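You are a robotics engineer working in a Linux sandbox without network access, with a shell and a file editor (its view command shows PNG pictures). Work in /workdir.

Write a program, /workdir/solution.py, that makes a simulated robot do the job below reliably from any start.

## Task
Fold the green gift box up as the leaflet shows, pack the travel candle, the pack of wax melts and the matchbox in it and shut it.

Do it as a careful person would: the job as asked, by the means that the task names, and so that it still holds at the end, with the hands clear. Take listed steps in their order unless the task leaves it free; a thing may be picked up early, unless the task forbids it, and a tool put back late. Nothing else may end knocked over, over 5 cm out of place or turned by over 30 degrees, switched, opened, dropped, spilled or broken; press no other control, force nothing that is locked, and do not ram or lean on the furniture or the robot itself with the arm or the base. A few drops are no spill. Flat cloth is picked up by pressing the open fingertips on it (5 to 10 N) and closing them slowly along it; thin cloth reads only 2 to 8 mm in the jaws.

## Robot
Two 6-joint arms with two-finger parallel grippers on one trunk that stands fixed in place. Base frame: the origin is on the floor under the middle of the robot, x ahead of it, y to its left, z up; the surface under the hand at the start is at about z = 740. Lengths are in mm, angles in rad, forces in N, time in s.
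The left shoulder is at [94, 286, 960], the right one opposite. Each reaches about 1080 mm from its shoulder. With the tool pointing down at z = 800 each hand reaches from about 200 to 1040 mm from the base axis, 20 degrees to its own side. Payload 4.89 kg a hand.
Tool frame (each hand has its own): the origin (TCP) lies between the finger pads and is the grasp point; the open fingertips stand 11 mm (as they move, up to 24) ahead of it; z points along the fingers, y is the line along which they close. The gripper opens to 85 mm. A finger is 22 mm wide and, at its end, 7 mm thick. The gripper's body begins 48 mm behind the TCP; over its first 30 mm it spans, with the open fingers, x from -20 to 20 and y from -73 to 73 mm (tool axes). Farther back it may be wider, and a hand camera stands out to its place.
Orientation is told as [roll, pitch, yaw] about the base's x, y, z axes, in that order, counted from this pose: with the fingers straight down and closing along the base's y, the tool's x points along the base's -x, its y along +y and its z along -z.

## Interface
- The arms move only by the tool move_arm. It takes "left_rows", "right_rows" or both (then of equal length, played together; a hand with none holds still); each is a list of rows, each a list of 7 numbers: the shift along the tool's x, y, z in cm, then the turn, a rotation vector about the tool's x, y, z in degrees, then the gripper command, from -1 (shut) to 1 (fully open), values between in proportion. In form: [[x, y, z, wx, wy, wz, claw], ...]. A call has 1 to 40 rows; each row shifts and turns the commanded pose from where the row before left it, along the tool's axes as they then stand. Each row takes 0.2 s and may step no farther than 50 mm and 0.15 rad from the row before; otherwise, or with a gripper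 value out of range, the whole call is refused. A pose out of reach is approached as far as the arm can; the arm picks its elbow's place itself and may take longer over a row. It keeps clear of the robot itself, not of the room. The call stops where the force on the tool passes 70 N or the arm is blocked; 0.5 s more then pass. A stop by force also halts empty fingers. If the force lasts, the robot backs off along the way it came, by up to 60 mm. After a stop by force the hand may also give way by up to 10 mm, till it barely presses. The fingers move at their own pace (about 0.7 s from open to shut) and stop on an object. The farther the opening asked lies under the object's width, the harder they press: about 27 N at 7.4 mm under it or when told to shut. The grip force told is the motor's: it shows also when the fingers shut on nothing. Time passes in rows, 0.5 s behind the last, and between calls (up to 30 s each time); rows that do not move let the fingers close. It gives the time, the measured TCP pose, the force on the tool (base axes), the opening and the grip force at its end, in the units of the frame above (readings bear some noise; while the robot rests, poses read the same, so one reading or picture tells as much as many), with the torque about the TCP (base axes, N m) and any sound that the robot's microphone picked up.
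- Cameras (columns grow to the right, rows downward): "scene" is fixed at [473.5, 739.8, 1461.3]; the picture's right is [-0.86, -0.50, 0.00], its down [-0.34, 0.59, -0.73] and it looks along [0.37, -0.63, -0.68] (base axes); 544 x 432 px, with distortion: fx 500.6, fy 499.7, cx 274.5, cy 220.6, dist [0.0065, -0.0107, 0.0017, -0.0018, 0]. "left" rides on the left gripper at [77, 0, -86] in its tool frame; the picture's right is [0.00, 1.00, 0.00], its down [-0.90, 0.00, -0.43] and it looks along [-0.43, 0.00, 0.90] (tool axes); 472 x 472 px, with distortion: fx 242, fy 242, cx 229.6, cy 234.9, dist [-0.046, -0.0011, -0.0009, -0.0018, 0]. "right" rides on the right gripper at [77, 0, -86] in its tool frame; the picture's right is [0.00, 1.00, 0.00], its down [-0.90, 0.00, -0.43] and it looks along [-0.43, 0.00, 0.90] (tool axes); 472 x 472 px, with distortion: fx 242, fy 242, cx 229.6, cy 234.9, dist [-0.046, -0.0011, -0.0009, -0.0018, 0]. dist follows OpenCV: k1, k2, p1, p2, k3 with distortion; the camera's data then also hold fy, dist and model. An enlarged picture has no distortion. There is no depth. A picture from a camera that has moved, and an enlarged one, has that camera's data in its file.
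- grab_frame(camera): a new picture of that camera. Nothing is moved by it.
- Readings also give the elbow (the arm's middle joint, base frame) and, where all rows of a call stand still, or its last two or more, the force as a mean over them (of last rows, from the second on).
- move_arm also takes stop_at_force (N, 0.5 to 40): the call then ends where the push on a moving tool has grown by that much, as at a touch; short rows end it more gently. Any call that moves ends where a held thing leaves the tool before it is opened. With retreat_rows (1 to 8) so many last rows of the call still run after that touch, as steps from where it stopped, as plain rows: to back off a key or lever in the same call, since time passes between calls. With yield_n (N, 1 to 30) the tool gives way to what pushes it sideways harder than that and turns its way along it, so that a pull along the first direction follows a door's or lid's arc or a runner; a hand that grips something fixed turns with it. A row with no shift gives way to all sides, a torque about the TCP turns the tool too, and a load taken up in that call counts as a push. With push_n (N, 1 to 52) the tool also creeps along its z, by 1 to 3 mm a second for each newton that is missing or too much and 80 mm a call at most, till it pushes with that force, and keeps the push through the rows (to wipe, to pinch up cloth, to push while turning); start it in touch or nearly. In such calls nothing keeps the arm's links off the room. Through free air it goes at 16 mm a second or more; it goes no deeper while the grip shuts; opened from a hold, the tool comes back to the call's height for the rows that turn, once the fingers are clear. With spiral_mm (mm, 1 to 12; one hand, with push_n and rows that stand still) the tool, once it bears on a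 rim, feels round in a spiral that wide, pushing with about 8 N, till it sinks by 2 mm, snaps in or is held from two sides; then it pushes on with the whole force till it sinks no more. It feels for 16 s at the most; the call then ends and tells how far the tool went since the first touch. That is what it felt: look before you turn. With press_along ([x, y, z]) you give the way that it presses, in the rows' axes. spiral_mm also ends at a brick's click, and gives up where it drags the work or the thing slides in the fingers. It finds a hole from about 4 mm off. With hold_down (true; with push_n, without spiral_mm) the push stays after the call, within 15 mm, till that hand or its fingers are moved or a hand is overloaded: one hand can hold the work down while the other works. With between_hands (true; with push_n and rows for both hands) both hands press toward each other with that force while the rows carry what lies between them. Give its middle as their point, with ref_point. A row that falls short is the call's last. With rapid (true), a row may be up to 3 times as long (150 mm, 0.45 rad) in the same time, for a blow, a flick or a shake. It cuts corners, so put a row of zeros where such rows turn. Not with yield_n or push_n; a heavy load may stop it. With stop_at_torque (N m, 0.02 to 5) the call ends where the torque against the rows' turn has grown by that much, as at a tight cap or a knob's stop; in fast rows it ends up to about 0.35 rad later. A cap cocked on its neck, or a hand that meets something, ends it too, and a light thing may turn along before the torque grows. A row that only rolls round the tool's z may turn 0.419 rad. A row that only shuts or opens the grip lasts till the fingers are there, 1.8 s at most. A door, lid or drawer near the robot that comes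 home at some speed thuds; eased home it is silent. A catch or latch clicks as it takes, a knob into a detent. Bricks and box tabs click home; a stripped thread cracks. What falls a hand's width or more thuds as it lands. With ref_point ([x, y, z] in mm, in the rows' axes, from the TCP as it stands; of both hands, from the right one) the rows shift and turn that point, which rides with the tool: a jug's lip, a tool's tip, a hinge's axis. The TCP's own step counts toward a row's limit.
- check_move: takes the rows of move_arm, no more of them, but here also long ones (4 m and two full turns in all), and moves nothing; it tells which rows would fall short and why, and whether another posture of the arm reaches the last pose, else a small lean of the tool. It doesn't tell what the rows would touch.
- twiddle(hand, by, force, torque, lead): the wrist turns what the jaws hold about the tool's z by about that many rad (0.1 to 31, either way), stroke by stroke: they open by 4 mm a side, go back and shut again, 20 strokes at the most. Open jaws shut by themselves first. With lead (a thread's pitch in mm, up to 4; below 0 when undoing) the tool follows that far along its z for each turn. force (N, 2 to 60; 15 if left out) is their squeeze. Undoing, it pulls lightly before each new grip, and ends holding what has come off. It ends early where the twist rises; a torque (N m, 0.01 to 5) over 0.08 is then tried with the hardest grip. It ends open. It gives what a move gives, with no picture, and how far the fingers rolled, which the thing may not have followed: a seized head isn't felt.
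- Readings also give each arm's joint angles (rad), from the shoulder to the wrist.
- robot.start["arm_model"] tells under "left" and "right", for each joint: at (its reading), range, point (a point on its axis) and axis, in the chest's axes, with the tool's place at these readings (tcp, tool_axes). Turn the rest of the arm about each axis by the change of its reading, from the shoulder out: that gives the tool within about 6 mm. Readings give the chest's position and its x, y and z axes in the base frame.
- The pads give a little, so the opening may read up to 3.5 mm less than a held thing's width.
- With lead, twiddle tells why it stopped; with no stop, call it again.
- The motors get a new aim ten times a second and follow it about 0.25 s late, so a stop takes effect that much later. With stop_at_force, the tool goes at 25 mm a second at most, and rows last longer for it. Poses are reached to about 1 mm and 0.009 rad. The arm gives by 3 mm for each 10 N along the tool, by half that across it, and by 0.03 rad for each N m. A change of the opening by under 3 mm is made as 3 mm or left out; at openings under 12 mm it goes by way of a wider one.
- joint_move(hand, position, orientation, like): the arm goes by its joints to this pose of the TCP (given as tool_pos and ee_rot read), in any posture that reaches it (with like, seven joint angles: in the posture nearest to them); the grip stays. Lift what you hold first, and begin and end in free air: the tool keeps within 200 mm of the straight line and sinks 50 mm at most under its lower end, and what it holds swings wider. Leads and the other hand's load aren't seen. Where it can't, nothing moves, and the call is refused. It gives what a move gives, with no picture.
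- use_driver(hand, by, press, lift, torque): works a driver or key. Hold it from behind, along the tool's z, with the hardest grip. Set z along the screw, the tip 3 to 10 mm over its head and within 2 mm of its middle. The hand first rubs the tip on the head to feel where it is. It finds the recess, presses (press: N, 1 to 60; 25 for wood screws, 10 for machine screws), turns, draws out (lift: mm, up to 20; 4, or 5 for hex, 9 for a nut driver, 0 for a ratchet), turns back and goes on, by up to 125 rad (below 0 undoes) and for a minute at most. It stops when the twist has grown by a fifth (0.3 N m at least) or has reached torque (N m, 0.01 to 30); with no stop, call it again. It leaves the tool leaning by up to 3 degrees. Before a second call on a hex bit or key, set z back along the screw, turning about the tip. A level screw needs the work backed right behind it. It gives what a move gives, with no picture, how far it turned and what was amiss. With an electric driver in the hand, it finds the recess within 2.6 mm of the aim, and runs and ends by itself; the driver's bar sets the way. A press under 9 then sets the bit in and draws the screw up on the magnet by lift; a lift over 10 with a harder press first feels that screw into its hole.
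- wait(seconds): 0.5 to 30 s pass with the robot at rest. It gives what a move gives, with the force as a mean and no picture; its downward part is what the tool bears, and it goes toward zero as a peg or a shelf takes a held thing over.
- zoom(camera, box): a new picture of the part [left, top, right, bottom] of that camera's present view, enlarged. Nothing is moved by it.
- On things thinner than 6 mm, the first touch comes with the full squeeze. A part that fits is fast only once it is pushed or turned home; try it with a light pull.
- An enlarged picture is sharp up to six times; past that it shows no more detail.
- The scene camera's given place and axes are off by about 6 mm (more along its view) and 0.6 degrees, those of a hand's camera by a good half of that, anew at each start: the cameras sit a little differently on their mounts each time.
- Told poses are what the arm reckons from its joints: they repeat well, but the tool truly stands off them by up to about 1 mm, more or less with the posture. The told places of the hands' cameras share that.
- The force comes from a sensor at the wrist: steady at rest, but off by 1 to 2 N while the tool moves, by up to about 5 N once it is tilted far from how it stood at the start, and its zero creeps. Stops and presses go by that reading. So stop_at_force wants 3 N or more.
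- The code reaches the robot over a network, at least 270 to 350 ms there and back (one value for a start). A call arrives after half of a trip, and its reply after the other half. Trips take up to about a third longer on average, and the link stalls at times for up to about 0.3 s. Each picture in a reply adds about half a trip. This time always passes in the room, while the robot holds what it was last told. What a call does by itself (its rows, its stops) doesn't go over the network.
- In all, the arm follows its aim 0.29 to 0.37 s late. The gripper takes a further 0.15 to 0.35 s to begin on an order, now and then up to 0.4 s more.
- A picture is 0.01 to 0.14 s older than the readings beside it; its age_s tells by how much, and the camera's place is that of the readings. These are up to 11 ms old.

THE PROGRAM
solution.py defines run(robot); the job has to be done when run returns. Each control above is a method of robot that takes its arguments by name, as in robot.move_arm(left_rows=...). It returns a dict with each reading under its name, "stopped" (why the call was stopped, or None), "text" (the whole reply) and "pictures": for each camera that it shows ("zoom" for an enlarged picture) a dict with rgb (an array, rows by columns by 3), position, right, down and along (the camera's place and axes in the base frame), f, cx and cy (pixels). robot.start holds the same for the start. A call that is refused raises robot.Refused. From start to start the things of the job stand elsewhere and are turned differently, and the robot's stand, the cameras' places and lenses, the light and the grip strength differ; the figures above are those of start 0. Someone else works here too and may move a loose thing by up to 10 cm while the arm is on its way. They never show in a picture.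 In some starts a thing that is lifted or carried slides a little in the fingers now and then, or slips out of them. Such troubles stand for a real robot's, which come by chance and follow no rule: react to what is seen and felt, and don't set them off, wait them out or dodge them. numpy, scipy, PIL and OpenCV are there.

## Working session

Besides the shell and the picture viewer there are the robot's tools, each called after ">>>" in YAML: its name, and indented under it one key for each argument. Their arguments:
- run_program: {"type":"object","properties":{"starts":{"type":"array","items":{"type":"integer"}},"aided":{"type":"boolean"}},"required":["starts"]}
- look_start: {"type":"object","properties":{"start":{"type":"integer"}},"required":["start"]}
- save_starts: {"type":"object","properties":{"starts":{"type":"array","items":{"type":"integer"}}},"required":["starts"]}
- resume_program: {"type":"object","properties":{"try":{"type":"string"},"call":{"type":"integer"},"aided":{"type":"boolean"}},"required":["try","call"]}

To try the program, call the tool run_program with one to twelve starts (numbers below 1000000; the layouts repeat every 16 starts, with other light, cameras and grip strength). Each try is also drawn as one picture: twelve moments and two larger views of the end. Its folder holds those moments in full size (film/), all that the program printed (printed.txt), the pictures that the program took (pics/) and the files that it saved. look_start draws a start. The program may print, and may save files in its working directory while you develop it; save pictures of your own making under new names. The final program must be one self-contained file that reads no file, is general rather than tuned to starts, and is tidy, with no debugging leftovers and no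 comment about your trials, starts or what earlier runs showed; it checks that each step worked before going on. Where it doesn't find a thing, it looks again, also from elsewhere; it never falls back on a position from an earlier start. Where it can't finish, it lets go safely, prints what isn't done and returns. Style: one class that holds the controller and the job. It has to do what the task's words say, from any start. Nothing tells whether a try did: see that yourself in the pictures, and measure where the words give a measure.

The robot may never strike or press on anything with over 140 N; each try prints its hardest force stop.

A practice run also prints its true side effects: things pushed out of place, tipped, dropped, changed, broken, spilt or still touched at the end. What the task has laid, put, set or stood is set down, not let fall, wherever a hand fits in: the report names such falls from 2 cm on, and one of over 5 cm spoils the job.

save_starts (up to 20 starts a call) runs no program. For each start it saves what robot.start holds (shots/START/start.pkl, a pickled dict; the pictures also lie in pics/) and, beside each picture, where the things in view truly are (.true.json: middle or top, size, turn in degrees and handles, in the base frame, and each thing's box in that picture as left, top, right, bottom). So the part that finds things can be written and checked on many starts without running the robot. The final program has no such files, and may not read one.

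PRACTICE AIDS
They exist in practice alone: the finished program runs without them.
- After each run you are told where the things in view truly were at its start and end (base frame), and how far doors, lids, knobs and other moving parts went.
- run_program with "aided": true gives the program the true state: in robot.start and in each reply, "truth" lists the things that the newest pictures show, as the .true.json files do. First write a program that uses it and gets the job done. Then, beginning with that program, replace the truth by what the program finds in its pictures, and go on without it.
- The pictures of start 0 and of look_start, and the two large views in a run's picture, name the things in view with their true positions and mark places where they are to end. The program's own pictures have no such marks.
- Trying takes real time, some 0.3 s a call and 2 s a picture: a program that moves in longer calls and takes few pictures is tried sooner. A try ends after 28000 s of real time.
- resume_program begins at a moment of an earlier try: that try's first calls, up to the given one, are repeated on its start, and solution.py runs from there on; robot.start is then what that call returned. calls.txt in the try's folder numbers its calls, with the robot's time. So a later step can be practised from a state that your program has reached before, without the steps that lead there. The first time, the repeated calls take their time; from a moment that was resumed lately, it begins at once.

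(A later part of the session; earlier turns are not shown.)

```bash
cd /workdir && cat parts/f_things.py parts/e_plan.py parts/z_run.py
```

```text
    def survey(self):
        """Finds the table, the blank, the things and whatever else stands about, and plans the work."""
        views = [self.view(camera, picture) for camera, picture in self.first_pictures.items()]
        self.find_table(views)
        for count, view in enumerate(self.roam()):
            views.append(view)
            if count == 0:
                continue
            views.append(self.view("scene"))
            if self.find_table(views):
                self.box = self.find_blank(views)
                if self.spot_things(THINGS, views) and self.box is not None:
                    break
        else:
            raise RuntimeError("the table, the blank or one of the things is not to be seen")
        self.find_clutter(views)
        x = within(self.table, self.box)[0, 3]
        for shift in (0, 200, -200):
            target = carry(self.table, (x + shift, 30, 0))
            view = self.look(self.nearest_hand(target), target, 400, UP, 370, -self.table[:3, 1])
            if view and self.find_edge(view):
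                self.box = self.fit_box([view, views[-1]], self.box, {}, (), ())[0]
                return self.plan()
        raise RuntimeError("the table's edge is not to be seen")

    def nearest_hand(self, point):
        return min(set(HANDS) - self.busy, key=lambda hand: np.linalg.norm(ARM_BASE * (1, -SIDE[hand], 1) - point))

    def drag_stops(self):
        """Where the blank is dragged to, one place after the other. It makes a large turn well away from the edge."""
        middle = flat(0, BALANCE_Y)
        lying = within(self.table, self.box @ middle)
        if abs(heading_of(lying)) < 25:
            return [self.places["edge"]]
        xs = np.linspace(lying[0, 3], within(self.table, self.places["edge"])[0, 3], 3)
        spots = [(x, y) for y in (175, 150, 125) for x in xs]
        spot = max(spots, key=lambda spot: min(265, self.clutter.query(spot)[0]))
        return [*(self.table @ flat(*spot, heading) @ np.linalg.inv(middle) for heading in (heading_of(lying), 0)), self.places["edge"]]

    def needed_ground(self):
        """Points of the table that the card or an arm will pass low over while the box is folded."""
        middle, card = flat(0, BALANCE_Y), card_points({})[::2] - (0, BALANCE_Y, 0)
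        stops = [self.box, *self.drag_stops(), *(self.places[stage] for stage in STAGES[1:-2])]
        points = [carry(blend(a @ middle, b @ middle, share), card)
                  for a, b in zip(stops, stops[1:]) for share in np.linspace(0, 1, 12)]
        points += [carry(blend(stops[-1], self.places["packing"], share), FACES["floor"] * 1.3) for share in (0.3, 0.7, 1)]
        points += [carry(self.places["first wall"] @ motion, FACES[self.holder + " inner"])
                   for motion in (flat(0, 0, -SIDE[self.holder] * self.swing * share) for share in (0.3, 0.7, 1))]
        for stage, scenes in zip(STAGES, (edge_stage(self.holder), tipping_stage(self.holder), ear_stage(self.holder),
                                          first_wall_stage(self.holder, self.swing), second_wall_stage(OTHER[self.holder]))):
            for hand, path in (item for scene in scenes for item in scene.items()):
                balls = swept(hand, self.places[stage] @ poses_of(path))
                points.append(balls[balls[:, 2] - balls[:, 3] < TABLE_Z + 35, :3])
        return cKDTree(np.vstack(points)[:, :2])

    # ------------------------------------------------------------------ handling the things

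    def clear_ground(self):
        """Moves the things that lie in the way of the folding, or that the open box would put out of reach."""
        self.spot_things(THINGS, [self.view("scene")])
        ground = self.needed_ground()
        for name in THINGS:
            if ground.query(self.things[name][:2, 3])[0] < 55 or not self.in_reach(name, self.things[name], HANDS, moving_grips(name)):
                self.put_aside(name, ground, 1.5)

    def packers(self, box):
        return [hand for hand in HANDS if hand == self.closer or self.ease(box, [{hand: path} for path in packing_paths()]) > 3]

    def in_reach(self, name, pose, hands, grips):
        """Whether the thing can be taken at and about this pose while the box stands open at its place for packing."""
        card = carry(self.places["packing"], card_points(OPEN_BOX))
        return all(self.fitting_grips(name, shifted(pose, 12 * way), hands, grips, card) for way in (0 * X, X, Y, -Y, -X))

    def fitting_grips(self, name, pose, hands, grips, card=None):
        """Cost, hand, grip and opening of the ways to take the thing at this pose, the cheapest first."""
        near, found = self.loose_points(name, card), []
        for hand, (grip, width) in itertools.product(hands, grips):
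            at = pose @ grip
            joints = solve_arm(hand, [at, shifted(at, 35 * UP), backed(at, 115)])
            if not np.isnan(joints).any() and joints[:, 2].min() > 0.3 and np.ptp(joints[:, 5]) < 2:
                balls = place_arm(hand, joints, min(85, width + 20))[1]
                if self.room(balls, near).min() > 0:
                    cost = 12 * abs(at[2, 2] + 1) + (width > 60) + abs(joints[0] - self.joints(hand)) @ LEVERS / 1500
                    found.append((cost, hand, grip, width))
        return sorted(found, key=lambda way: way[0])

    def seek_thing(self, name, hand):
        """Looks for a thing: by the hand's camera as it stands, then from higher up, then from all round."""
        before = self.things[name]
        return (self.spot_things([name], [self.close_up(hand, before[:3, 3], 130)], before)
                or self.spot_things([name], [self.look(hand, before[:3, 3], 230, UP, 380)], before)
                or any(self.spot_things([name], [view, self.view("scene")]) for view in self.roam()))

    def find_thing(self, name, hand):
        if not self.seek_thing(name, hand):
            raise RuntimeError(f"the {name} is not to be seen")

    def take(self, name, hand, grip, width):
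        """Picks a thing up, unless it turns out to lie elsewhere. Returns whether it is held."""
        before = self.things[name]
        self.travel(hand, backed(before @ grip, 115), min(85, width + 20))
        above = self.aim[hand]
        self.find_thing(name, hand)
        at = self.things[name] @ grip
        if gap(at, before @ grip) > 25 or np.linalg.norm(turn_between(at, above)) > 0.3 or not reachable(hand, [at, backed(at, 45)]):
            return False
        if gap(above, self.aim[hand]) > 1:
            self.travel(hand, above)
        self.go(hand, backed(at, 45), backed(at, 28))
        if self.go(hand, at, step=5, stop_at_force=7):
            self.set_jaw(hand, width - 3.5)
            if self.carries(hand) and self.now[hand + "_opening"] < width + 3:
                self.load[hand] = name
                self.busy.add(hand)
                if self.go(hand, shifted(at, 35 * UP), step=12):
                    return True
        self.let_go(hand, min(85, width + 20))
        return False

    def carries(self, hand):
        return self.now[hand + "_grasp_force"] > 3 or self.now[hand + "_opening"] > self.jaw[hand] + 2

    def let_go(self, hand, opening):
        self.load[hand] = None
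        self.withdraw(hand, 25, 30, opening)

    def set_down(self, hand, pose):
        """Lowers the load till it stands, at this pose of the hand or above it. Returns whether it was still held."""
        if self.go(hand, shifted(pose, 9 * UP), step=3.5, stop_at_force=5):
            self.go(hand, shifted(pose, -2 * UP), step=1.5, stop_at_force=3)
            if self.aim[hand][2, 3] < pose[2, 3]:
                self.go(hand, pose)
        return self.carries(hand)

    def put_aside(self, name, ground, detour):
        """Moves a thing to a near free spot off `ground`. A spot from which it cannot be packed costs `detour` more."""
        packers, height = self.packers(self.places["packing"]), THINGS[name]["size"][2]
        spots = grid(np.arange(self.ends[0] + 80, self.ends[1] - 80, 25), np.arange(70, 500, 25), height / 2).reshape(-1, 3)
        spots = carry(self.table, spots[self.clutter.query(spots[:, :2])[0] > 110])
        spots = spots[ground.query(spots[:, :2])[0] > 80]

        def choose():
            free, now = spots, self.things[name]
            for other, pose in self.things.items():
                free = free[np.linalg.norm(free - pose[:3, 3], axis=1) > (50 if other == name else 115)]
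            ways = self.fitting_grips(name, now, set(HANDS) - self.busy, moving_grips(name))[:10]
            moves = [(way[0] + np.linalg.norm(spot - now[:3, 3]) / 150 + abs(change) / 200, spot, change, *way[1:])
                     for way in ways for spot in free for change in (0, 35, -35, 75, -75)]
            best = np.inf,
            for cost, spot, change, hand, *grip in sorted(moves, key=lambda move: move[0]):
                if cost >= best[0]:
                    break
                goal = rigid(spot, now[:3, :3] @ turn(UP, change))
                if reachable(hand, goal @ grip[0]) and self.fitting_grips(name, goal, [hand], [grip]):
                    if not self.in_reach(name, goal, packers, packing_grips(name)):
                        cost += detour if self.in_reach(name, goal, [hand], [grip]) else detour + 4
                    best = min(best, (cost, goal, hand, *grip), key=lambda move: move[0])
            if len(best) == 1:
                raise RuntimeError(f"the {name} cannot be moved to a free spot")
            return best[1:]

        for _ in range(7):
            goal, hand, grip, width = choose()
            if self.take(name, hand, grip, width):
                arrived = self.travel(hand, shifted(goal @ grip, 35 * UP)) and self.set_down(hand, goal @ grip)
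                self.note_place(name, hand, grip)
                self.let_go(hand, min(85, width + 20))
                if arrived:
                    return
                self.find_thing(name, hand)
        raise RuntimeError(f"the {name} cannot be picked up")

    def pack_things(self):
        for name in THINGS:
            self.snags = 0
            for _ in range(10):
                if self.pack(name):
                    self.packed.append(name)
                    break
            else:
                raise RuntimeError(f"the {name} does not get into the box")

    def pack(self, name):
        """Tries to put a thing into the box. Returns whether it lies there."""
        thing, self.places["packing"] = THINGS[name], self.box
        ways = self.fitting_grips(name, self.things[name], self.packers(self.box), packing_grips(name))
        if not ways:
            self.put_aside(name, cKDTree(carry(self.box, card_points(self.angles) * 1.6)[:, :2]), 20)
            return False
        _, hand, grip, width = ways[0]
        if not self.take(name, hand, grip, width):
            return False
        place = self.free_place(name)
        path = moved(self.box, packing_path(name, place))
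        push = moved(self.box, pushing_path(name)) if thing["push"] and place == (*thing["place"], 0) else []
        held = self.travel(hand, path[0], then=path + push) and self.go(hand, path[1], step=15) and self.set_down(hand, path[-1])
        if held and (self.aim[hand] - path[-1])[2, 3] > 14 + 8 * (self.snags > 2):
            # It has met a wall or another thing. It goes back to where it lay, to be gripped anew.
            self.snags += 1
            lay = self.things[name] @ grip
            if self.go(hand, path[1], path[0], step=15) and self.travel(hand, shifted(lay, 35 * UP)):
                self.set_down(hand, lay)
        self.note_place(name, hand, grip)
        self.load[hand] = None
        self.set_jaw(hand, width + (7 if push else 4))
        if push and gap(self.aim[hand], path[-1]) < 15 and self.go(hand, push[0], step=3, stop_at_force=4):
            self.go(hand, *push[1:], step=6, twist=0.08)
            self.go(hand, shifted(self.aim[hand], -5 * np.sign(thing["push"][0]) * self.box[:3, 0]))
        self.withdraw(hand, 85)
        return self.check_packed(name, hand)

    def check_packed(self, name, hand):
        """Returns whether the thing is in the box, and sees to it that it leaves room for the rest."""
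        for nudges_left in (2, 1, 0):
            views = self.locate_box((hand, (0, -0.3, 1)), creases=("lid",))
            self.spot_things(self.packed, views, self.box)
            if not self.spot_things([name], views, self.box) and not self.seek_thing(name, hand):
                if self.spot_tumbled(name, views[0]):
                    return True
                raise RuntimeError(f"the {name} is not to be seen")
            if (abs(within(self.box, self.things[name])[:2, 3]) > (HALF_X - 12, HALF_Y - 6)).any():
                return False
            if not (nudges_left and self.nudge(name, hand)):
                return True

    def nudge(self, name, hand):
        """Moves a thing that lies in the way of the next one or of the lid's flaps: by a push from the side if the
        fingers fit in there, else by pressing on it. Returns whether it was tried."""
        thing, lying = THINGS[name], within(self.box, self.things[name])
        at, outline = lying[:2, 3], carry(lying, top_points(name))[:, :2]
        extent = abs(outline - at).max(0)
        goal = np.clip(np.add(thing["place"], thing["push"]) if thing["push"] else at, extent - (73, 43), (73, 50) - extent)
        if abs(goal - at)[0] < 8 and abs(at[0]) + extent[0] < 79 and at[1] - extent[1] > -48:
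            return False
        side, y = np.sign(goal - at)[0], np.clip(at[1], -20, 14)
        beside = vec(side * ((side * outline[abs(outline[:, 1] - y) < 12, 0]).min() - 18), y)
        pushing = abs(goal - at)[0] > 8 and abs(beside[0]) < 55 and (abs(self.packed_points() - beside) - (15, 13)).max(1).min() > 0
        if pushing:
            path = nudging_path(beside, 8, ((goal - at)[0] + 5 * side, 0))
        else:
            path = nudging_path((at[0], y), CARD + thing["size"][2] + 7, goal - at)
        path = moved(self.box, path)
        self.travel(hand, path[0], 0, then=path)
        self.go(hand, path[1], step=15)
        clear = self.go(hand, path[2], step=4, stop_at_force=4)
        if clear and pushing:
            self.go(hand, path[3], step=4, stop_at_force=6)
            self.go(hand, shifted(self.aim[hand], -6 * side * self.box[:3, 0]))
        elif clear:
            self.press(hand, 4)
            self.press(hand, 4, shifted(path[3], (self.aim[hand] - path[3])[2, 3] * UP), step=5)
        self.withdraw(hand, 85)
        return clear

    def packed_points(self):
        points = [carry(within(self.box, self.things[name]), top_points(name))[:, :2] for name in self.packed]
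        return np.vstack(points + [(0, 4 * HALF_Y)])

    def free_place(self, name):
        """Where the thing and the fingers beside it have room among the packed things; else on the last of them."""
        (length, width, _), planned, taken = THINGS[name]["size"], THINGS[name]["place"], self.packed_points()

        def room(place, offset=(0, 0), reach=(width / 2, length / 2)):
            return (abs(taken - place - offset) - reach).max(1).min()

        def merit(place):
            fingers = room(place, (0, -THINGS[name]["offset"]), (width / 2 + 8, 12))
            return min(5, room(place)) + min(2.5, fingers) / 3 - np.hypot(*np.subtract(place, planned)) / 30

        best = max(itertools.product(range(-28, 29), range(length // 2 - 42, 49 - length // 2, 2)), key=merit)
        if not self.packed or room(best) > 1 and self.snags < 2:
            return *best, 0
        beneath = self.packed[-1]
        return *np.clip(within(self.box, self.things[beneath])[:2, 3], (-46, -6), (46, 12)), THINGS[beneath]["size"][2]

    def note_place(self, name, hand, grip):
        """A thing that is let go or lost lies about under the hand."""
        pose = self.pose(hand) @ np.linalg.inv(grip)
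        self.things[name] = flat(*pose[:2, 3], heading_of(pose), self.things[name][2, 3])


    # ------------------------------------------------------------------ planning

    def ease(self, box, scenes):
        """The least margin, in reach or in room, that the scenes leave the arms with the box at this pose."""
        margin, postures = 28.0, []
        for scene in scenes:
            postures.append({hand: solve_arm(hand, box @ poses) for hand, poses in scene.items()})
            for joints in postures[-1].values():
                if np.isnan(joints).any() or np.ptp(joints[:, 5]) > 4:
                    return -np.inf
                margin = min(margin, 1.5 * (UPPER_ARM + FOREARM) * (1 - np.cos(joints[:, 2].min() / 2)))
        for scene in postures:
            arms = [place_arm(hand, joints, 0)[1][:, :FIRST_GRIPPER_BALL] for hand, joints in scene.items()]
            margin = min(margin, *(self.room(arm).min() for arm in arms))
            if len(arms) == 2:
                margin = min(margin, *(room_between(a[:, :FIRST_HAND_BALL], b).min() for a, b in (arms, arms[::-1])))
        return margin

    def best_place(self, variants, last, ys, headings, support):
        """The cost, the box pose (x, y, heading on the table) and the variant of a stage that suit the arms best.
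        `variants` gives cost and scenes for each key; the card's points `support` must lie on the table."""
        variants = {key: (cost, [{hand: poses_of(path) for hand, path in scene.items()} for scene in scenes])
                    for key, (cost, scenes) in variants.items()}
        choices = []
        for place in itertools.product(np.arange(self.ends[0] + 240, self.ends[1] - 240, 30), ys, headings):
            x, y, heading = place
            if carry(flat(*place), [(*point, 0) for point in support])[:, 1].min() > 5:
                cost = abs(x - last[0]) / 80 + abs(y - ys[0]) / 30 + abs(heading) / 25 + (place != last)
                choices += [(cost + variants[key][0], place, key) for key in variants]
        best = np.inf, last, None
        for cost, place, key in sorted(choices):
            if cost >= best[0]:
                break
            margin = self.ease(self.table @ flat(*place), variants[key][1])
            if margin > -8:
                cost += (28 - margin) / 3 + TIGHT * (margin < 3)
                best = min(best, (cost, place, key), key=lambda choice: choice[0])
        return best

    def working_place(self, variants, last, corner=(65, -10)):
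        return self.best_place(variants, last, (105, 90, 120, 78, 68), range(-80, 81, 5), both_halves([corner]))

    def finishing_places(self, last):
        """Where the box is packed and where it is shut: one place for both if there is one."""
        corner = HALF_X, -40
        both = self.working_place({closer: (0, packing_stage(closer) + closing_stage(closer)) for closer in HANDS}, last, corner)
        if both[0] < TIGHT:
            return both, (0, *both[1:])
        packing = [self.working_place({closer: (0, packing_stage(closer))}, last, corner) for closer in HANDS]
        closing = [self.working_place({closer: (0, closing_stage(closer))}, first[1], corner) for closer, first in zip(HANDS, packing)]
        return min((both, (0, *both[1:])), *zip(packing, closing), key=lambda pair: pair[0][0] + pair[1][0])

    def plan(self):
        """Chooses where the blank is gripped at the table's edge, where it is tipped, where each stage of the folding
        is done, and which hand holds it first and which shuts it."""
        options = []
        for holder in HANDS:
            ears = self.working_place({0: (0, ear_stage(holder))}, (within(self.table, self.box)[0, 3],))
            first = self.working_place({swing: (swing / 20, first_wall_stage(holder, swing)) for swing in (0, 30, 65)}, ears[1])
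            second = self.working_place({0: (0, second_wall_stage(OTHER[holder]))}, first[1])
            tip = self.best_place({0: (0, tipping_stage(holder))}, ears[1], (0, -20, 30, -38), np.arange(-75, 76, 7.5),
                                  both_halves([(30, HALF_Y), (62, 255)]))
            edge = self.best_place({0: (0, edge_stage(holder))}, ears[1], (HALF_Y - OVERHANG,), (0,), [(0, 0)])
            stages = edge, tip, ears, first, second, *self.finishing_places(second[1])
            options.append((sum(stage[0] for stage in stages), holder, stages))
        cost, self.holder, stages = min(options)
        if np.isinf(cost):
            raise RuntimeError("the table has no place where both hands can fold the box")
        self.places = {name: self.table @ flat(*stage[1]) for name, stage in zip(STAGES, stages)}
        self.swing, self.closer = stages[3][2], stages[-1][2]


    # ------------------------------------------------------------------ the job

    def steps(self):
        return [("find the blank and the things", self.survey), ("take up the blank", self.take_blank),
                ("raise the front and back walls", self.raise_walls), ("fold the ears in", self.fold_ears),
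                ("raise the side walls and roll the inner walls in", self.fold_side_walls), ("lock the side walls", self.lock_walls),
                ("pack the things", self.pack_things), ("fold the lid's wings", self.fold_wings),
                ("fold the tuck flap", self.fold_tuck), ("shut the lid", self.shut_lid)]

    def stand_clear(self):
        """Sets down what is still carried, lets go of the box and lifts the hands away."""
        for hand in HANDS:
            try:
                if self.load[hand]:
                    self.go(hand, shifted(self.aim[hand], (TABLE_Z - self.aim[hand][2, 3]) * UP), step=4, stop_at_force=4)
                    self.let_go(hand, min(85, self.jaw[hand] + 12))
                elif hand in self.busy or self.aim[hand][2, 3] < TABLE_Z + 100:
                    self.withdraw(hand, 50, 15, max(self.jaw[hand], 26))
                if self.box is not None:
                    self.make_way(hand, as_balls(carry(self.box, card_points(self.angles))[::4], 100))
            except (RuntimeError, self.robot.Refused) as trouble:
                print(f"The {hand} hand is not clear: {trouble}.")

    def run(self):
        steps = self.steps()
        try:
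            while steps:
                steps[0][1]()
                steps.pop(0)
            print("The box is folded, packed and shut.")
        except (RuntimeError, self.robot.Refused) as trouble:
            print(f"Stopped, as {trouble}. Not done: {'; '.join(what for what, _ in steps)}.")
        self.stand_clear()


def run(robot):
    GiftBoxJob(robot).run()
```

```bash
cd /workdir && cat parts/g_fold.py; cat build
```

```text
    # ------------------------------------------------------------------ folding

    def steer(self, hand, grip, path):
        """A path of the box's frame in the base frame, for a hand that now holds the box as `grip` means it to."""
        return [self.box @ pose @ within(self.box @ grip, self.aim[hand]) for pose in path]

    def holds(self, hand, low=0.7, high=3.5):
        return low < self.now[hand + "_opening"] < high

    def grip_card(self, hand, grip, opening=30.0, back=55.0, low=0.7, high=3.5):
        """Takes hold of a panel; the shut jaws must read between `low` and `high`."""
        self.travel(hand, backed(self.box @ grip, back), opening, then=[self.box @ grip])
        if self.go(hand, self.box @ grip, step=5, stop_at_force=8):
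            self.set_jaw(hand, 0)
            if self.holds(hand, low, high):
                self.busy.add(hand)
                return True
        self.withdraw(hand, back, opening=opening)
        return False

    def hold(self, hand, grip, **options):
        """Takes hold of the standing box, looking for it anew after a miss."""
        for _ in range(3):
            if self.grip_card(hand, grip, **options):
                return
            self.locate_box((hand, (0.5 * SIDE[hand], -0.4, 1)), creases=("lid" if self.packed else "back",))
        raise RuntimeError(f"the {hand} hand does not get hold of the box")

    def pin(self, hand, pose, newtons):
        """Comes down on the card with shut fingertips and keeps it pressed."""
        self.travel(hand, shifted(self.box @ pose, 30 * UP), 0, then=[self.box @ pose])
        self.go(hand, self.box @ pose)
        self.press(hand, newtons, hold_down=True)
        self.busy.add(hand)

    def drag(self, goal, slack):
        """Slides the blank under two open fingertips, stroke by stroke, till it is within `slack` (x, y, heading) of
        the goal. The fingertips slip a little, so each stroke is made longer by what the last one fell short."""
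        middle, gains = flat(0, BALANCE_Y), vec(0.85, 0.85)
        for _ in range(14):
            start = self.box @ middle
            error = within(goal @ middle, start)
            if (abs(vec(*error[:2, 3], heading_of(error))) < slack).all():
                return
            share = min(1, 150 / (gap(start, goal @ middle) + 1), 65 / (abs(heading_of(error)) + 1))
            shift, angle = (goal @ middle - start)[:3, 3] * share / gains[0], -heading_of(error) * share / gains[1]
            for part in (1, 0.5, 0.25):
                stops = [shifted(start @ flat(0, 0, angle * s), shift * s) for s in np.linspace(0, part, 7)]
                hand, path = self.best_stroke(stops)
                if hand:
                    break
            else:
                raise RuntimeError("the blank is out of reach")
            self.travel(hand, backed(path[0], 40), 85, then=path)
            self.go(hand, path[0])
            self.press(hand, 8)
            self.press(hand, 8, *(shifted(pose, (self.aim[hand] - path[0])[2, 3] * UP) for pose in path[1:]), step=10, twist=0.07)
            self.withdraw(hand, 45)
            self.box = shifted(start @ flat(0, 0, angle * part * gains[1]), shift * part * gains[0]) @ np.linalg.inv(middle)
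            self.locate_box((hand, UP))
            asked = part * vec(np.linalg.norm(shift), abs(angle))
            done = vec(gap(start, self.box @ middle), abs(heading_of(within(start, self.box))))
            gains = np.where(asked > (40, 15), np.clip(done / (asked + 1e-6), 0.6, 1), gains)
        raise RuntimeError("the blank cannot be slid to its place")

    def best_stroke(self, stops):
        """The hand and the path that take the blank's middle through these poses. Fingertips that only twist on the
        spot would slip, so they press where the card travels far."""
        twist, strokes = np.linalg.norm(turn_between(stops[0], stops[-1])), []
        for (x, y), heading in itertools.product(((0, 0), (153, -BALANCE_Y), (-153, -BALANCE_Y), (0, 145)), range(0, 360, 20)):
            path = np.array(stops) @ flat(x, y, heading) @ tool((0, 0, 6), -UP, Y, 85)
            slip = max(0, 180 * twist - gap(path[0], path[-1])) / (180 * twist + 5)
            if min(carry(within(self.table, pose), [(0, 45, 0), (0, -45, 0)])[:, 1].min() for pose in path) > 15:
                strokes += [(abs(solve_arm(hand, path[0])[0] - self.joints(hand)) @ LEVERS + 8000 * slip + 2 * np.hypot(x, y),
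                             hand, path) for hand in HANDS if reachable(hand, path)]
        for _, hand, path in sorted(strokes, key=lambda stroke: stroke[0]):
            if self.ease(np.eye(4), [{hand: np.array([backed(path[0], 40), *path])}]) > 10:
                return hand, path
        return None, None

    def take_blank(self):
        """Slides the blank till its front wall overhangs the table's edge, and takes hold of that wall."""
        holder, helper = self.holder, OTHER[self.holder]
        for _ in range(4):
            self.clear_ground()
            *turning, edge = self.drag_stops()
            for stop in turning:
                self.drag(stop, (35, 35, 15))
            self.drag(edge, (20, 7, 3.5))
            if not self.calibrated:
                # The flat blank, seen from several sides, shows how the cameras truly sit on their mounts.
                self.locate_box(*((hand, way, camera) for hand in HANDS for way, camera in (
                    ((0.4 * SIDE[hand], 0, 1), X), ((0.8 * SIDE[hand], -0.6, 1), -Y), ((0, -0.2, 1), -X))),
                    creases=("front",))
                self.calibrated = True
            self.pin(helper, table_pin(helper, "floor"), 12)
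            self.locate_box((holder, (0.6 * SIDE[holder], -0.5, 1)), creases=("front",))
            error = within(edge, self.box)
            held = abs(error[1, 3]) < 12 and abs(error[0, 3]) < 35 and self.grip_card(holder, front_grip(holder, 30), 70, 45)
            self.withdraw(helper, 0, 30)
            if held:
                self.go(holder, *moved(self.box, [front_grip(holder, 40), shifted(front_grip(holder, 50), UP)]))
                self.angles["front"] = 50
                return
        raise RuntimeError("the front wall cannot be gripped")

    def slide_to(self, hand, stage, then=(), shapes=None):
        """The hand that holds the box takes it to the place of a stage. The other arm first clears the way for this,
        for the hand's poses `then`, and for the card, whose points are `shapes`."""
        place, shapes = self.places[stage], card_points(self.angles) if shapes is None else shapes
        for bulge in (0, 30, 60, 90):
            # A straight way may pass too close to the shoulder.
            stops = [shifted(blend(self.box, place, share), bulge * sin(180 * share) * self.table[:3, 1])
                     for share in np.linspace(0, 1, 7)]
            path = [stop @ within(self.box, self.aim[hand]) for stop in stops]
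            if reachable(hand, path[1:-1]):
                break
        card = np.vstack([carry(stop, shapes[::4]) for stop in stops[::2]])
        self.make_way(OTHER[hand], np.vstack([swept(hand, path + moved(place, then)), as_balls(card, 15)]))
        self.go(hand, *path[1:], step=12, twist=0.06)
        self.note_box(place)

    def raise_walls(self):
        """Folds the back and the front wall far beyond upright, so that they spring back to about upright."""
        holder, helper = self.holder, OTHER[self.holder]
        self.slide_to(holder, "tipping", tipping_path(holder))
        self.locate_box((helper, (0.6 * SIDE[helper], 0.2, 1)))
        self.pin(helper, table_pin(helper, "tuck"), 20)
        path = self.steer(holder, tipping_path(holder)[0], tipping_path(holder))
        lowering = [shifted(front_grip(holder, 90 - tipped, tipped), (1 + 3 * sin(tipped)) * UP) for tipped in range(80, -1, -10)]
        grip = within(self.box @ tipping_path(holder)[0], self.aim[holder])
        self.go(holder, *path, step=15)
        self.wait(20)
        self.go(holder, *path[:7:-1], self.box @ lowering[0] @ grip, step=15)
        self.withdraw(helper, 0, 30)
        lying, shapes = self.box, []
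        for tipped in (0, 40, 80):
            self.box, self.angles = lying @ hinge((0, HALF_Y, 0), -X, tipped), {"front": 90 - tipped, "back": 66 + tipped / 6}
            shapes.append(carry(within(lying, self.box), card_points(self.angles)))
        self.make_way(helper, as_balls(carry(lying, np.vstack(shapes)[::4]), 25))
        self.box = lying
        self.slide_to(holder, "ears", lowering, np.vstack(shapes))
        self.go(holder, *(self.box @ pose @ grip for pose in lowering), step=15)
        standing = self.aim[holder]
        self.go(holder, shifted(standing, -9 * UP), step=1, stop_at_force=4)
        self.go(holder, shifted(standing, max(-6, self.pose(holder)[2, 3] - standing[2, 3] + 0.3) * UP), None)
        if not self.holds(holder):
            raise RuntimeError("the blank has slipped from the hand")
        self.angles = {"front": 90, "back": 66, "lid": -0.5}
        self.locate_box((helper, (0.9 * SIDE[helper], -0.2, 1)), (helper, (0.5 * SIDE[helper], 0.4, 1)), creases=("back",))
        if self.angles["back"] < 45:
            raise RuntimeError("the back wall does not stay up")
        path = self.steer(holder, front_grip(holder), [front_grip(holder, angle) for angle in np.linspace(90, 142, 8)])
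        self.go(holder, *path, step=15)
        self.wait(20)
        self.go(holder, *path[::-1], step=15)

    def sweep(self, hand, path, back, away, seconds):
        """Folds a flap along the path with shut fingertips, lets the crease set, and backs off."""
        path = moved(self.box, path)
        self.travel(hand, path[0], 0, then=path)
        self.go(hand, *path[1:], step=12)
        self.wait(seconds)
        self.go(hand, *path[:-back:-1], step=15)
        self.go(hand, shifted(self.aim[hand], self.box[:3, :3] @ away))
        self.settle(hand)

    def fold_ears(self):
        for hand in (OTHER[self.holder], self.holder):
            if hand in self.busy:
                self.hold(OTHER[hand], front_grip(OTHER[hand]))
                self.withdraw(hand, opening=30)
            ears = [f"{hand} {wall} ear" for wall in ("back", "front")]
            for attempt in range(4):
                flat_ears = [ear for ear in ears if self.angles.get(ear, 0) < 55]
                if not flat_ears:
                    break
                if attempt == 3:
                    raise RuntimeError(f"the {flat_ears[0]} does not stay in")
                for ear in flat_ears:
                    self.sweep(hand, ear_path(hand, ear.split()[1]), 8, (SIDE[hand] * 40, 0, 55), 12)
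                    self.angles[ear] = 90
                self.locate_box((hand, (0.7 * SIDE[hand], -0.2, 1)), creases=("back", hand + " wing", *ears))

    def raise_side_wall(self, hand, grip, swing):
        """The other hand, which holds the box by `grip`, tilts it till this hand can get under the side wall."""
        holder, side, outer = OTHER[hand], SIDE[hand], hand + " outer"
        motions = tilting_motions(hand, swing)
        for _ in range(3):
            path = self.steer(holder, grip, [grip] + [motion @ grip for motion in motions[1:]])
            card = np.vstack([carry(self.box @ motion, card_points(self.angles)[::4]) for motion in motions])
            self.make_way(hand, np.vstack([swept(holder, path), as_balls(card, 15)]))
            self.go(holder, *path[1:], step=15)
            self.wait(8)
            self.go(holder, *path[::-1], step=15)
            self.angles[outer] = 25
            self.locate_box((hand, (0.9 * side, -0.7, 0.8)), creases=(outer, "back"))
            if self.angles[outer] > 15:
                break
        else:
            raise RuntimeError(f"the {outer} wall does not come off the table")
        path, (ready, opening) = moved(self.box, side_wall_path(hand)), moved(self.box, rolling_path(hand))[0]
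        self.travel(hand, shifted(path[0], 25 * UP), 0, then=path)
        self.go(hand, *path, step=12)
        self.wait(8)
        self.go(hand, path[-2], shifted(path[-3], 25 * side * self.box[:3, 0]), ready, step=15)
        self.set_jaw(hand, opening)
        self.angles[outer] = 50
        self.busy.add(hand)

    def roll_inner_wall(self, hand):
        """Rolls the inner wall over the ears, and pinches it against the outer wall, where its tabs catch."""
        path = moved(self.box, rolling_path(hand))
        self.go(hand, *path[1:7], None, None, step=8, twist=0.07)
        self.go(hand, *path[7:], None, None, step=8, twist=0.07)
        for attempt in range(4):
            for pose, opening in moved(self.box, pinching_path(hand))[2 * (attempt > 0):]:
                self.go(hand, (shifted(pose, -attempt * UP), opening), None, None, step=8)
            self.set_jaw(hand, 0)
            if self.now[hand + "_opening"] < 8.5:
                break
        if not self.holds(hand, 4.8, 8.5):
            raise RuntimeError(f"the {hand} inner wall has not rolled over")
        self.angles.update({name: angle for name, angle in OPEN_BOX.items() if not name.startswith(OTHER[hand])})

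    def fold_side_walls(self):
        first, second = self.holder, OTHER[self.holder]
        self.clicks = 0
        self.slide_to(second, "first wall")
        self.raise_side_wall(first, front_grip(second), self.swing)
        # While the first inner wall rolls over, the back wall must stand upright for its ear to fit under it.
        self.withdraw(second, opening=30)
        self.angles["front"] = 85
        for _ in range(3):
            self.locate_box((second, (SIDE[second], 0, 0.9)), creases=("back", "front", first + " outer"))
            if self.grip_card(second, ear_grip(second, self.angles["back"]), 34, 50):
                break
        else:
            raise RuntimeError("the back wall cannot be held")
        path = [ear_grip(second, angle) for angle in np.linspace(self.angles["back"], 88, 6)]
        self.go(second, *moved(self.box, path), None, None, step=8)
        self.roll_inner_wall(first)
        self.withdraw(first, 45, opening=26)
        self.hold(first, wall_grip(first), low=3, high=9)
        self.withdraw(second, 50, opening=30)
        self.slide_to(first, "second wall")
        self.raise_side_wall(second, wall_grip(first), 0)
        self.roll_inner_wall(second)
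        self.withdraw(second, opening=26)
        self.slide_to(first, "packing")
        self.withdraw(first, opening=26)

    def lock_walls(self):
        """Presses each rim harder and harder, till the two tabs of each inner wall have clicked into the floor."""
        first, second = self.holder, OTHER[self.holder]
        for attempt in range(3):
            self.locate_box((first if attempt else second, (0, -0.6, 1)), creases=("lid", "left rim", "right rim"))
            if self.clicks >= 4 or attempt == 2:
                break
            heights = [self.press_rim(hand, range(9, 19 + 6 * attempt, 3)) for hand in (second, first) if self.clicks < 4]
        if self.clicks < 4 and max(np.abs(heights)) > 3:
            raise RuntimeError("a side wall does not lock")
        self.angles.update({"front": 89, "left rim": 90, "right rim": 90})

    def press_rim(self, hand, forces):
        """Returns how much higher than on a finished wall the fingertips ended."""
        rim, clicks = self.box @ rim_press(hand), self.clicks
        self.travel(hand, shifted(rim, 25 * UP), 0, then=[rim])
        self.go(hand, shifted(rim, 4 * UP))
        for newtons in forces:
            self.press(hand, newtons, *[None] * 6)
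            if self.clicks >= min(4, clicks + 2):
                break
        height = (self.pose(hand) - rim)[2, 3]
        self.withdraw(hand, 45)
        return height

    # ------------------------------------------------------------------ shutting

    def fold_wings(self):
        for hand in (OTHER[self.closer], self.closer):
            wing, side = hand + " wing", SIDE[hand]
            off = within(self.places["closing"], self.box)
            if hand == self.closer and (np.hypot(*off[:2, 3]) > 20 or abs(heading_of(off)) > 8):
                self.slide_to(hand, "closing")
                self.locate_box((OTHER[hand], (-0.35 * side, -0.5, 1)), creases=("lid",))
            self.hold(OTHER[hand], backed(wall_grip(OTHER[hand]), 12), low=3, high=9)
            if hand in self.busy:
                self.withdraw(hand, opening=24)
            for seconds in (10, 20, 30):
                self.sweep(hand, wing_path(hand), 8, (side * 60, -50, 50), seconds)
                self.angles[wing] = 90
                self.locate_box((hand, (0.35 * side, -0.5, 1)), creases=(wing, "lid", "tuck"))
                if self.angles[wing] > 85:
                    break
            if self.angles[wing] < 78:
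                raise RuntimeError(f"the lid's {wing} does not stay folded")

    def fold_tuck(self):
        hand = self.closer
        for seconds in (8, 20, 30):
            path = moved(self.box, tuck_path(hand, self.angles.get("lid", 0), self.angles.get("tuck", 0)))
            self.travel(hand, backed(path[0], 50), 50, then=path)
            self.go(hand, path[0])
            self.set_jaw(hand, 4.5)
            self.go(hand, *path[1:], step=12, twist=0.08)
            self.wait(seconds)
            self.go(hand, *(self.box @ tuck_fork(hand, *angles) for angles in ((-15, 75), (-3, 60), (8, 52))), step=12, twist=0.08)
            self.withdraw(hand, 50, opening=25)
            self.angles.update(lid=0, tuck=50)
            self.locate_box((hand, (SIDE[hand], -0.2, 0.7)), creases=("lid", "tuck"))
            if self.angles["tuck"] > 44:
                break
        if self.angles["tuck"] < 36:
            raise RuntimeError("the tuck flap does not stay folded")

    def shut_lid(self):
        hand, holder = self.closer, OTHER[self.closer]
        self.withdraw(holder, opening=24)
        rim = self.box @ rim_hold(holder)
        self.travel(holder, shifted(rim, 35 * UP), 0, then=[rim])
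        self.go(holder, shifted(rim, 5 * UP))
        self.go(holder, shifted(rim, -5 * UP), step=2, stop_at_force=4)
        self.press(holder, 18, hold_down=True)
        self.busy.add(holder)
        for attempt in range(3):
            path = lid_path(hand)
            if self.angles["lid"] > 66:
                # The tuck flap is in, and the lid only needs another push.
                path = [shifted(path[-3], 30 * UP)] + path[-3:]
            else:
                if attempt:
                    self.fold_tuck()
                path = curling_path(hand, self.angles["lid"], self.angles["tuck"]) + path
            path = moved(self.box, path)
            self.travel(hand, path[0], KNEE, then=path)
            if self.go(hand, *path[1:], step=5, twist=0.06, stop_at_force=12):
                self.press(hand, 8 + 4 * attempt, *[None] * 8)
            self.withdraw(hand, 0, 60)
            self.wait(8)
            self.angles.update(lid=90, tuck=90)
            self.locate_box((hand, (SIDE[hand], -0.2, 0.6)), creases=("lid", "tuck"))
            if self.angles["lid"] > 86:
                return self.withdraw(holder, 30, 30)
        raise RuntimeError("the lid does not stay shut")
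#!/bin/bash
cd /workdir; cat parts/*.py > job.py
```

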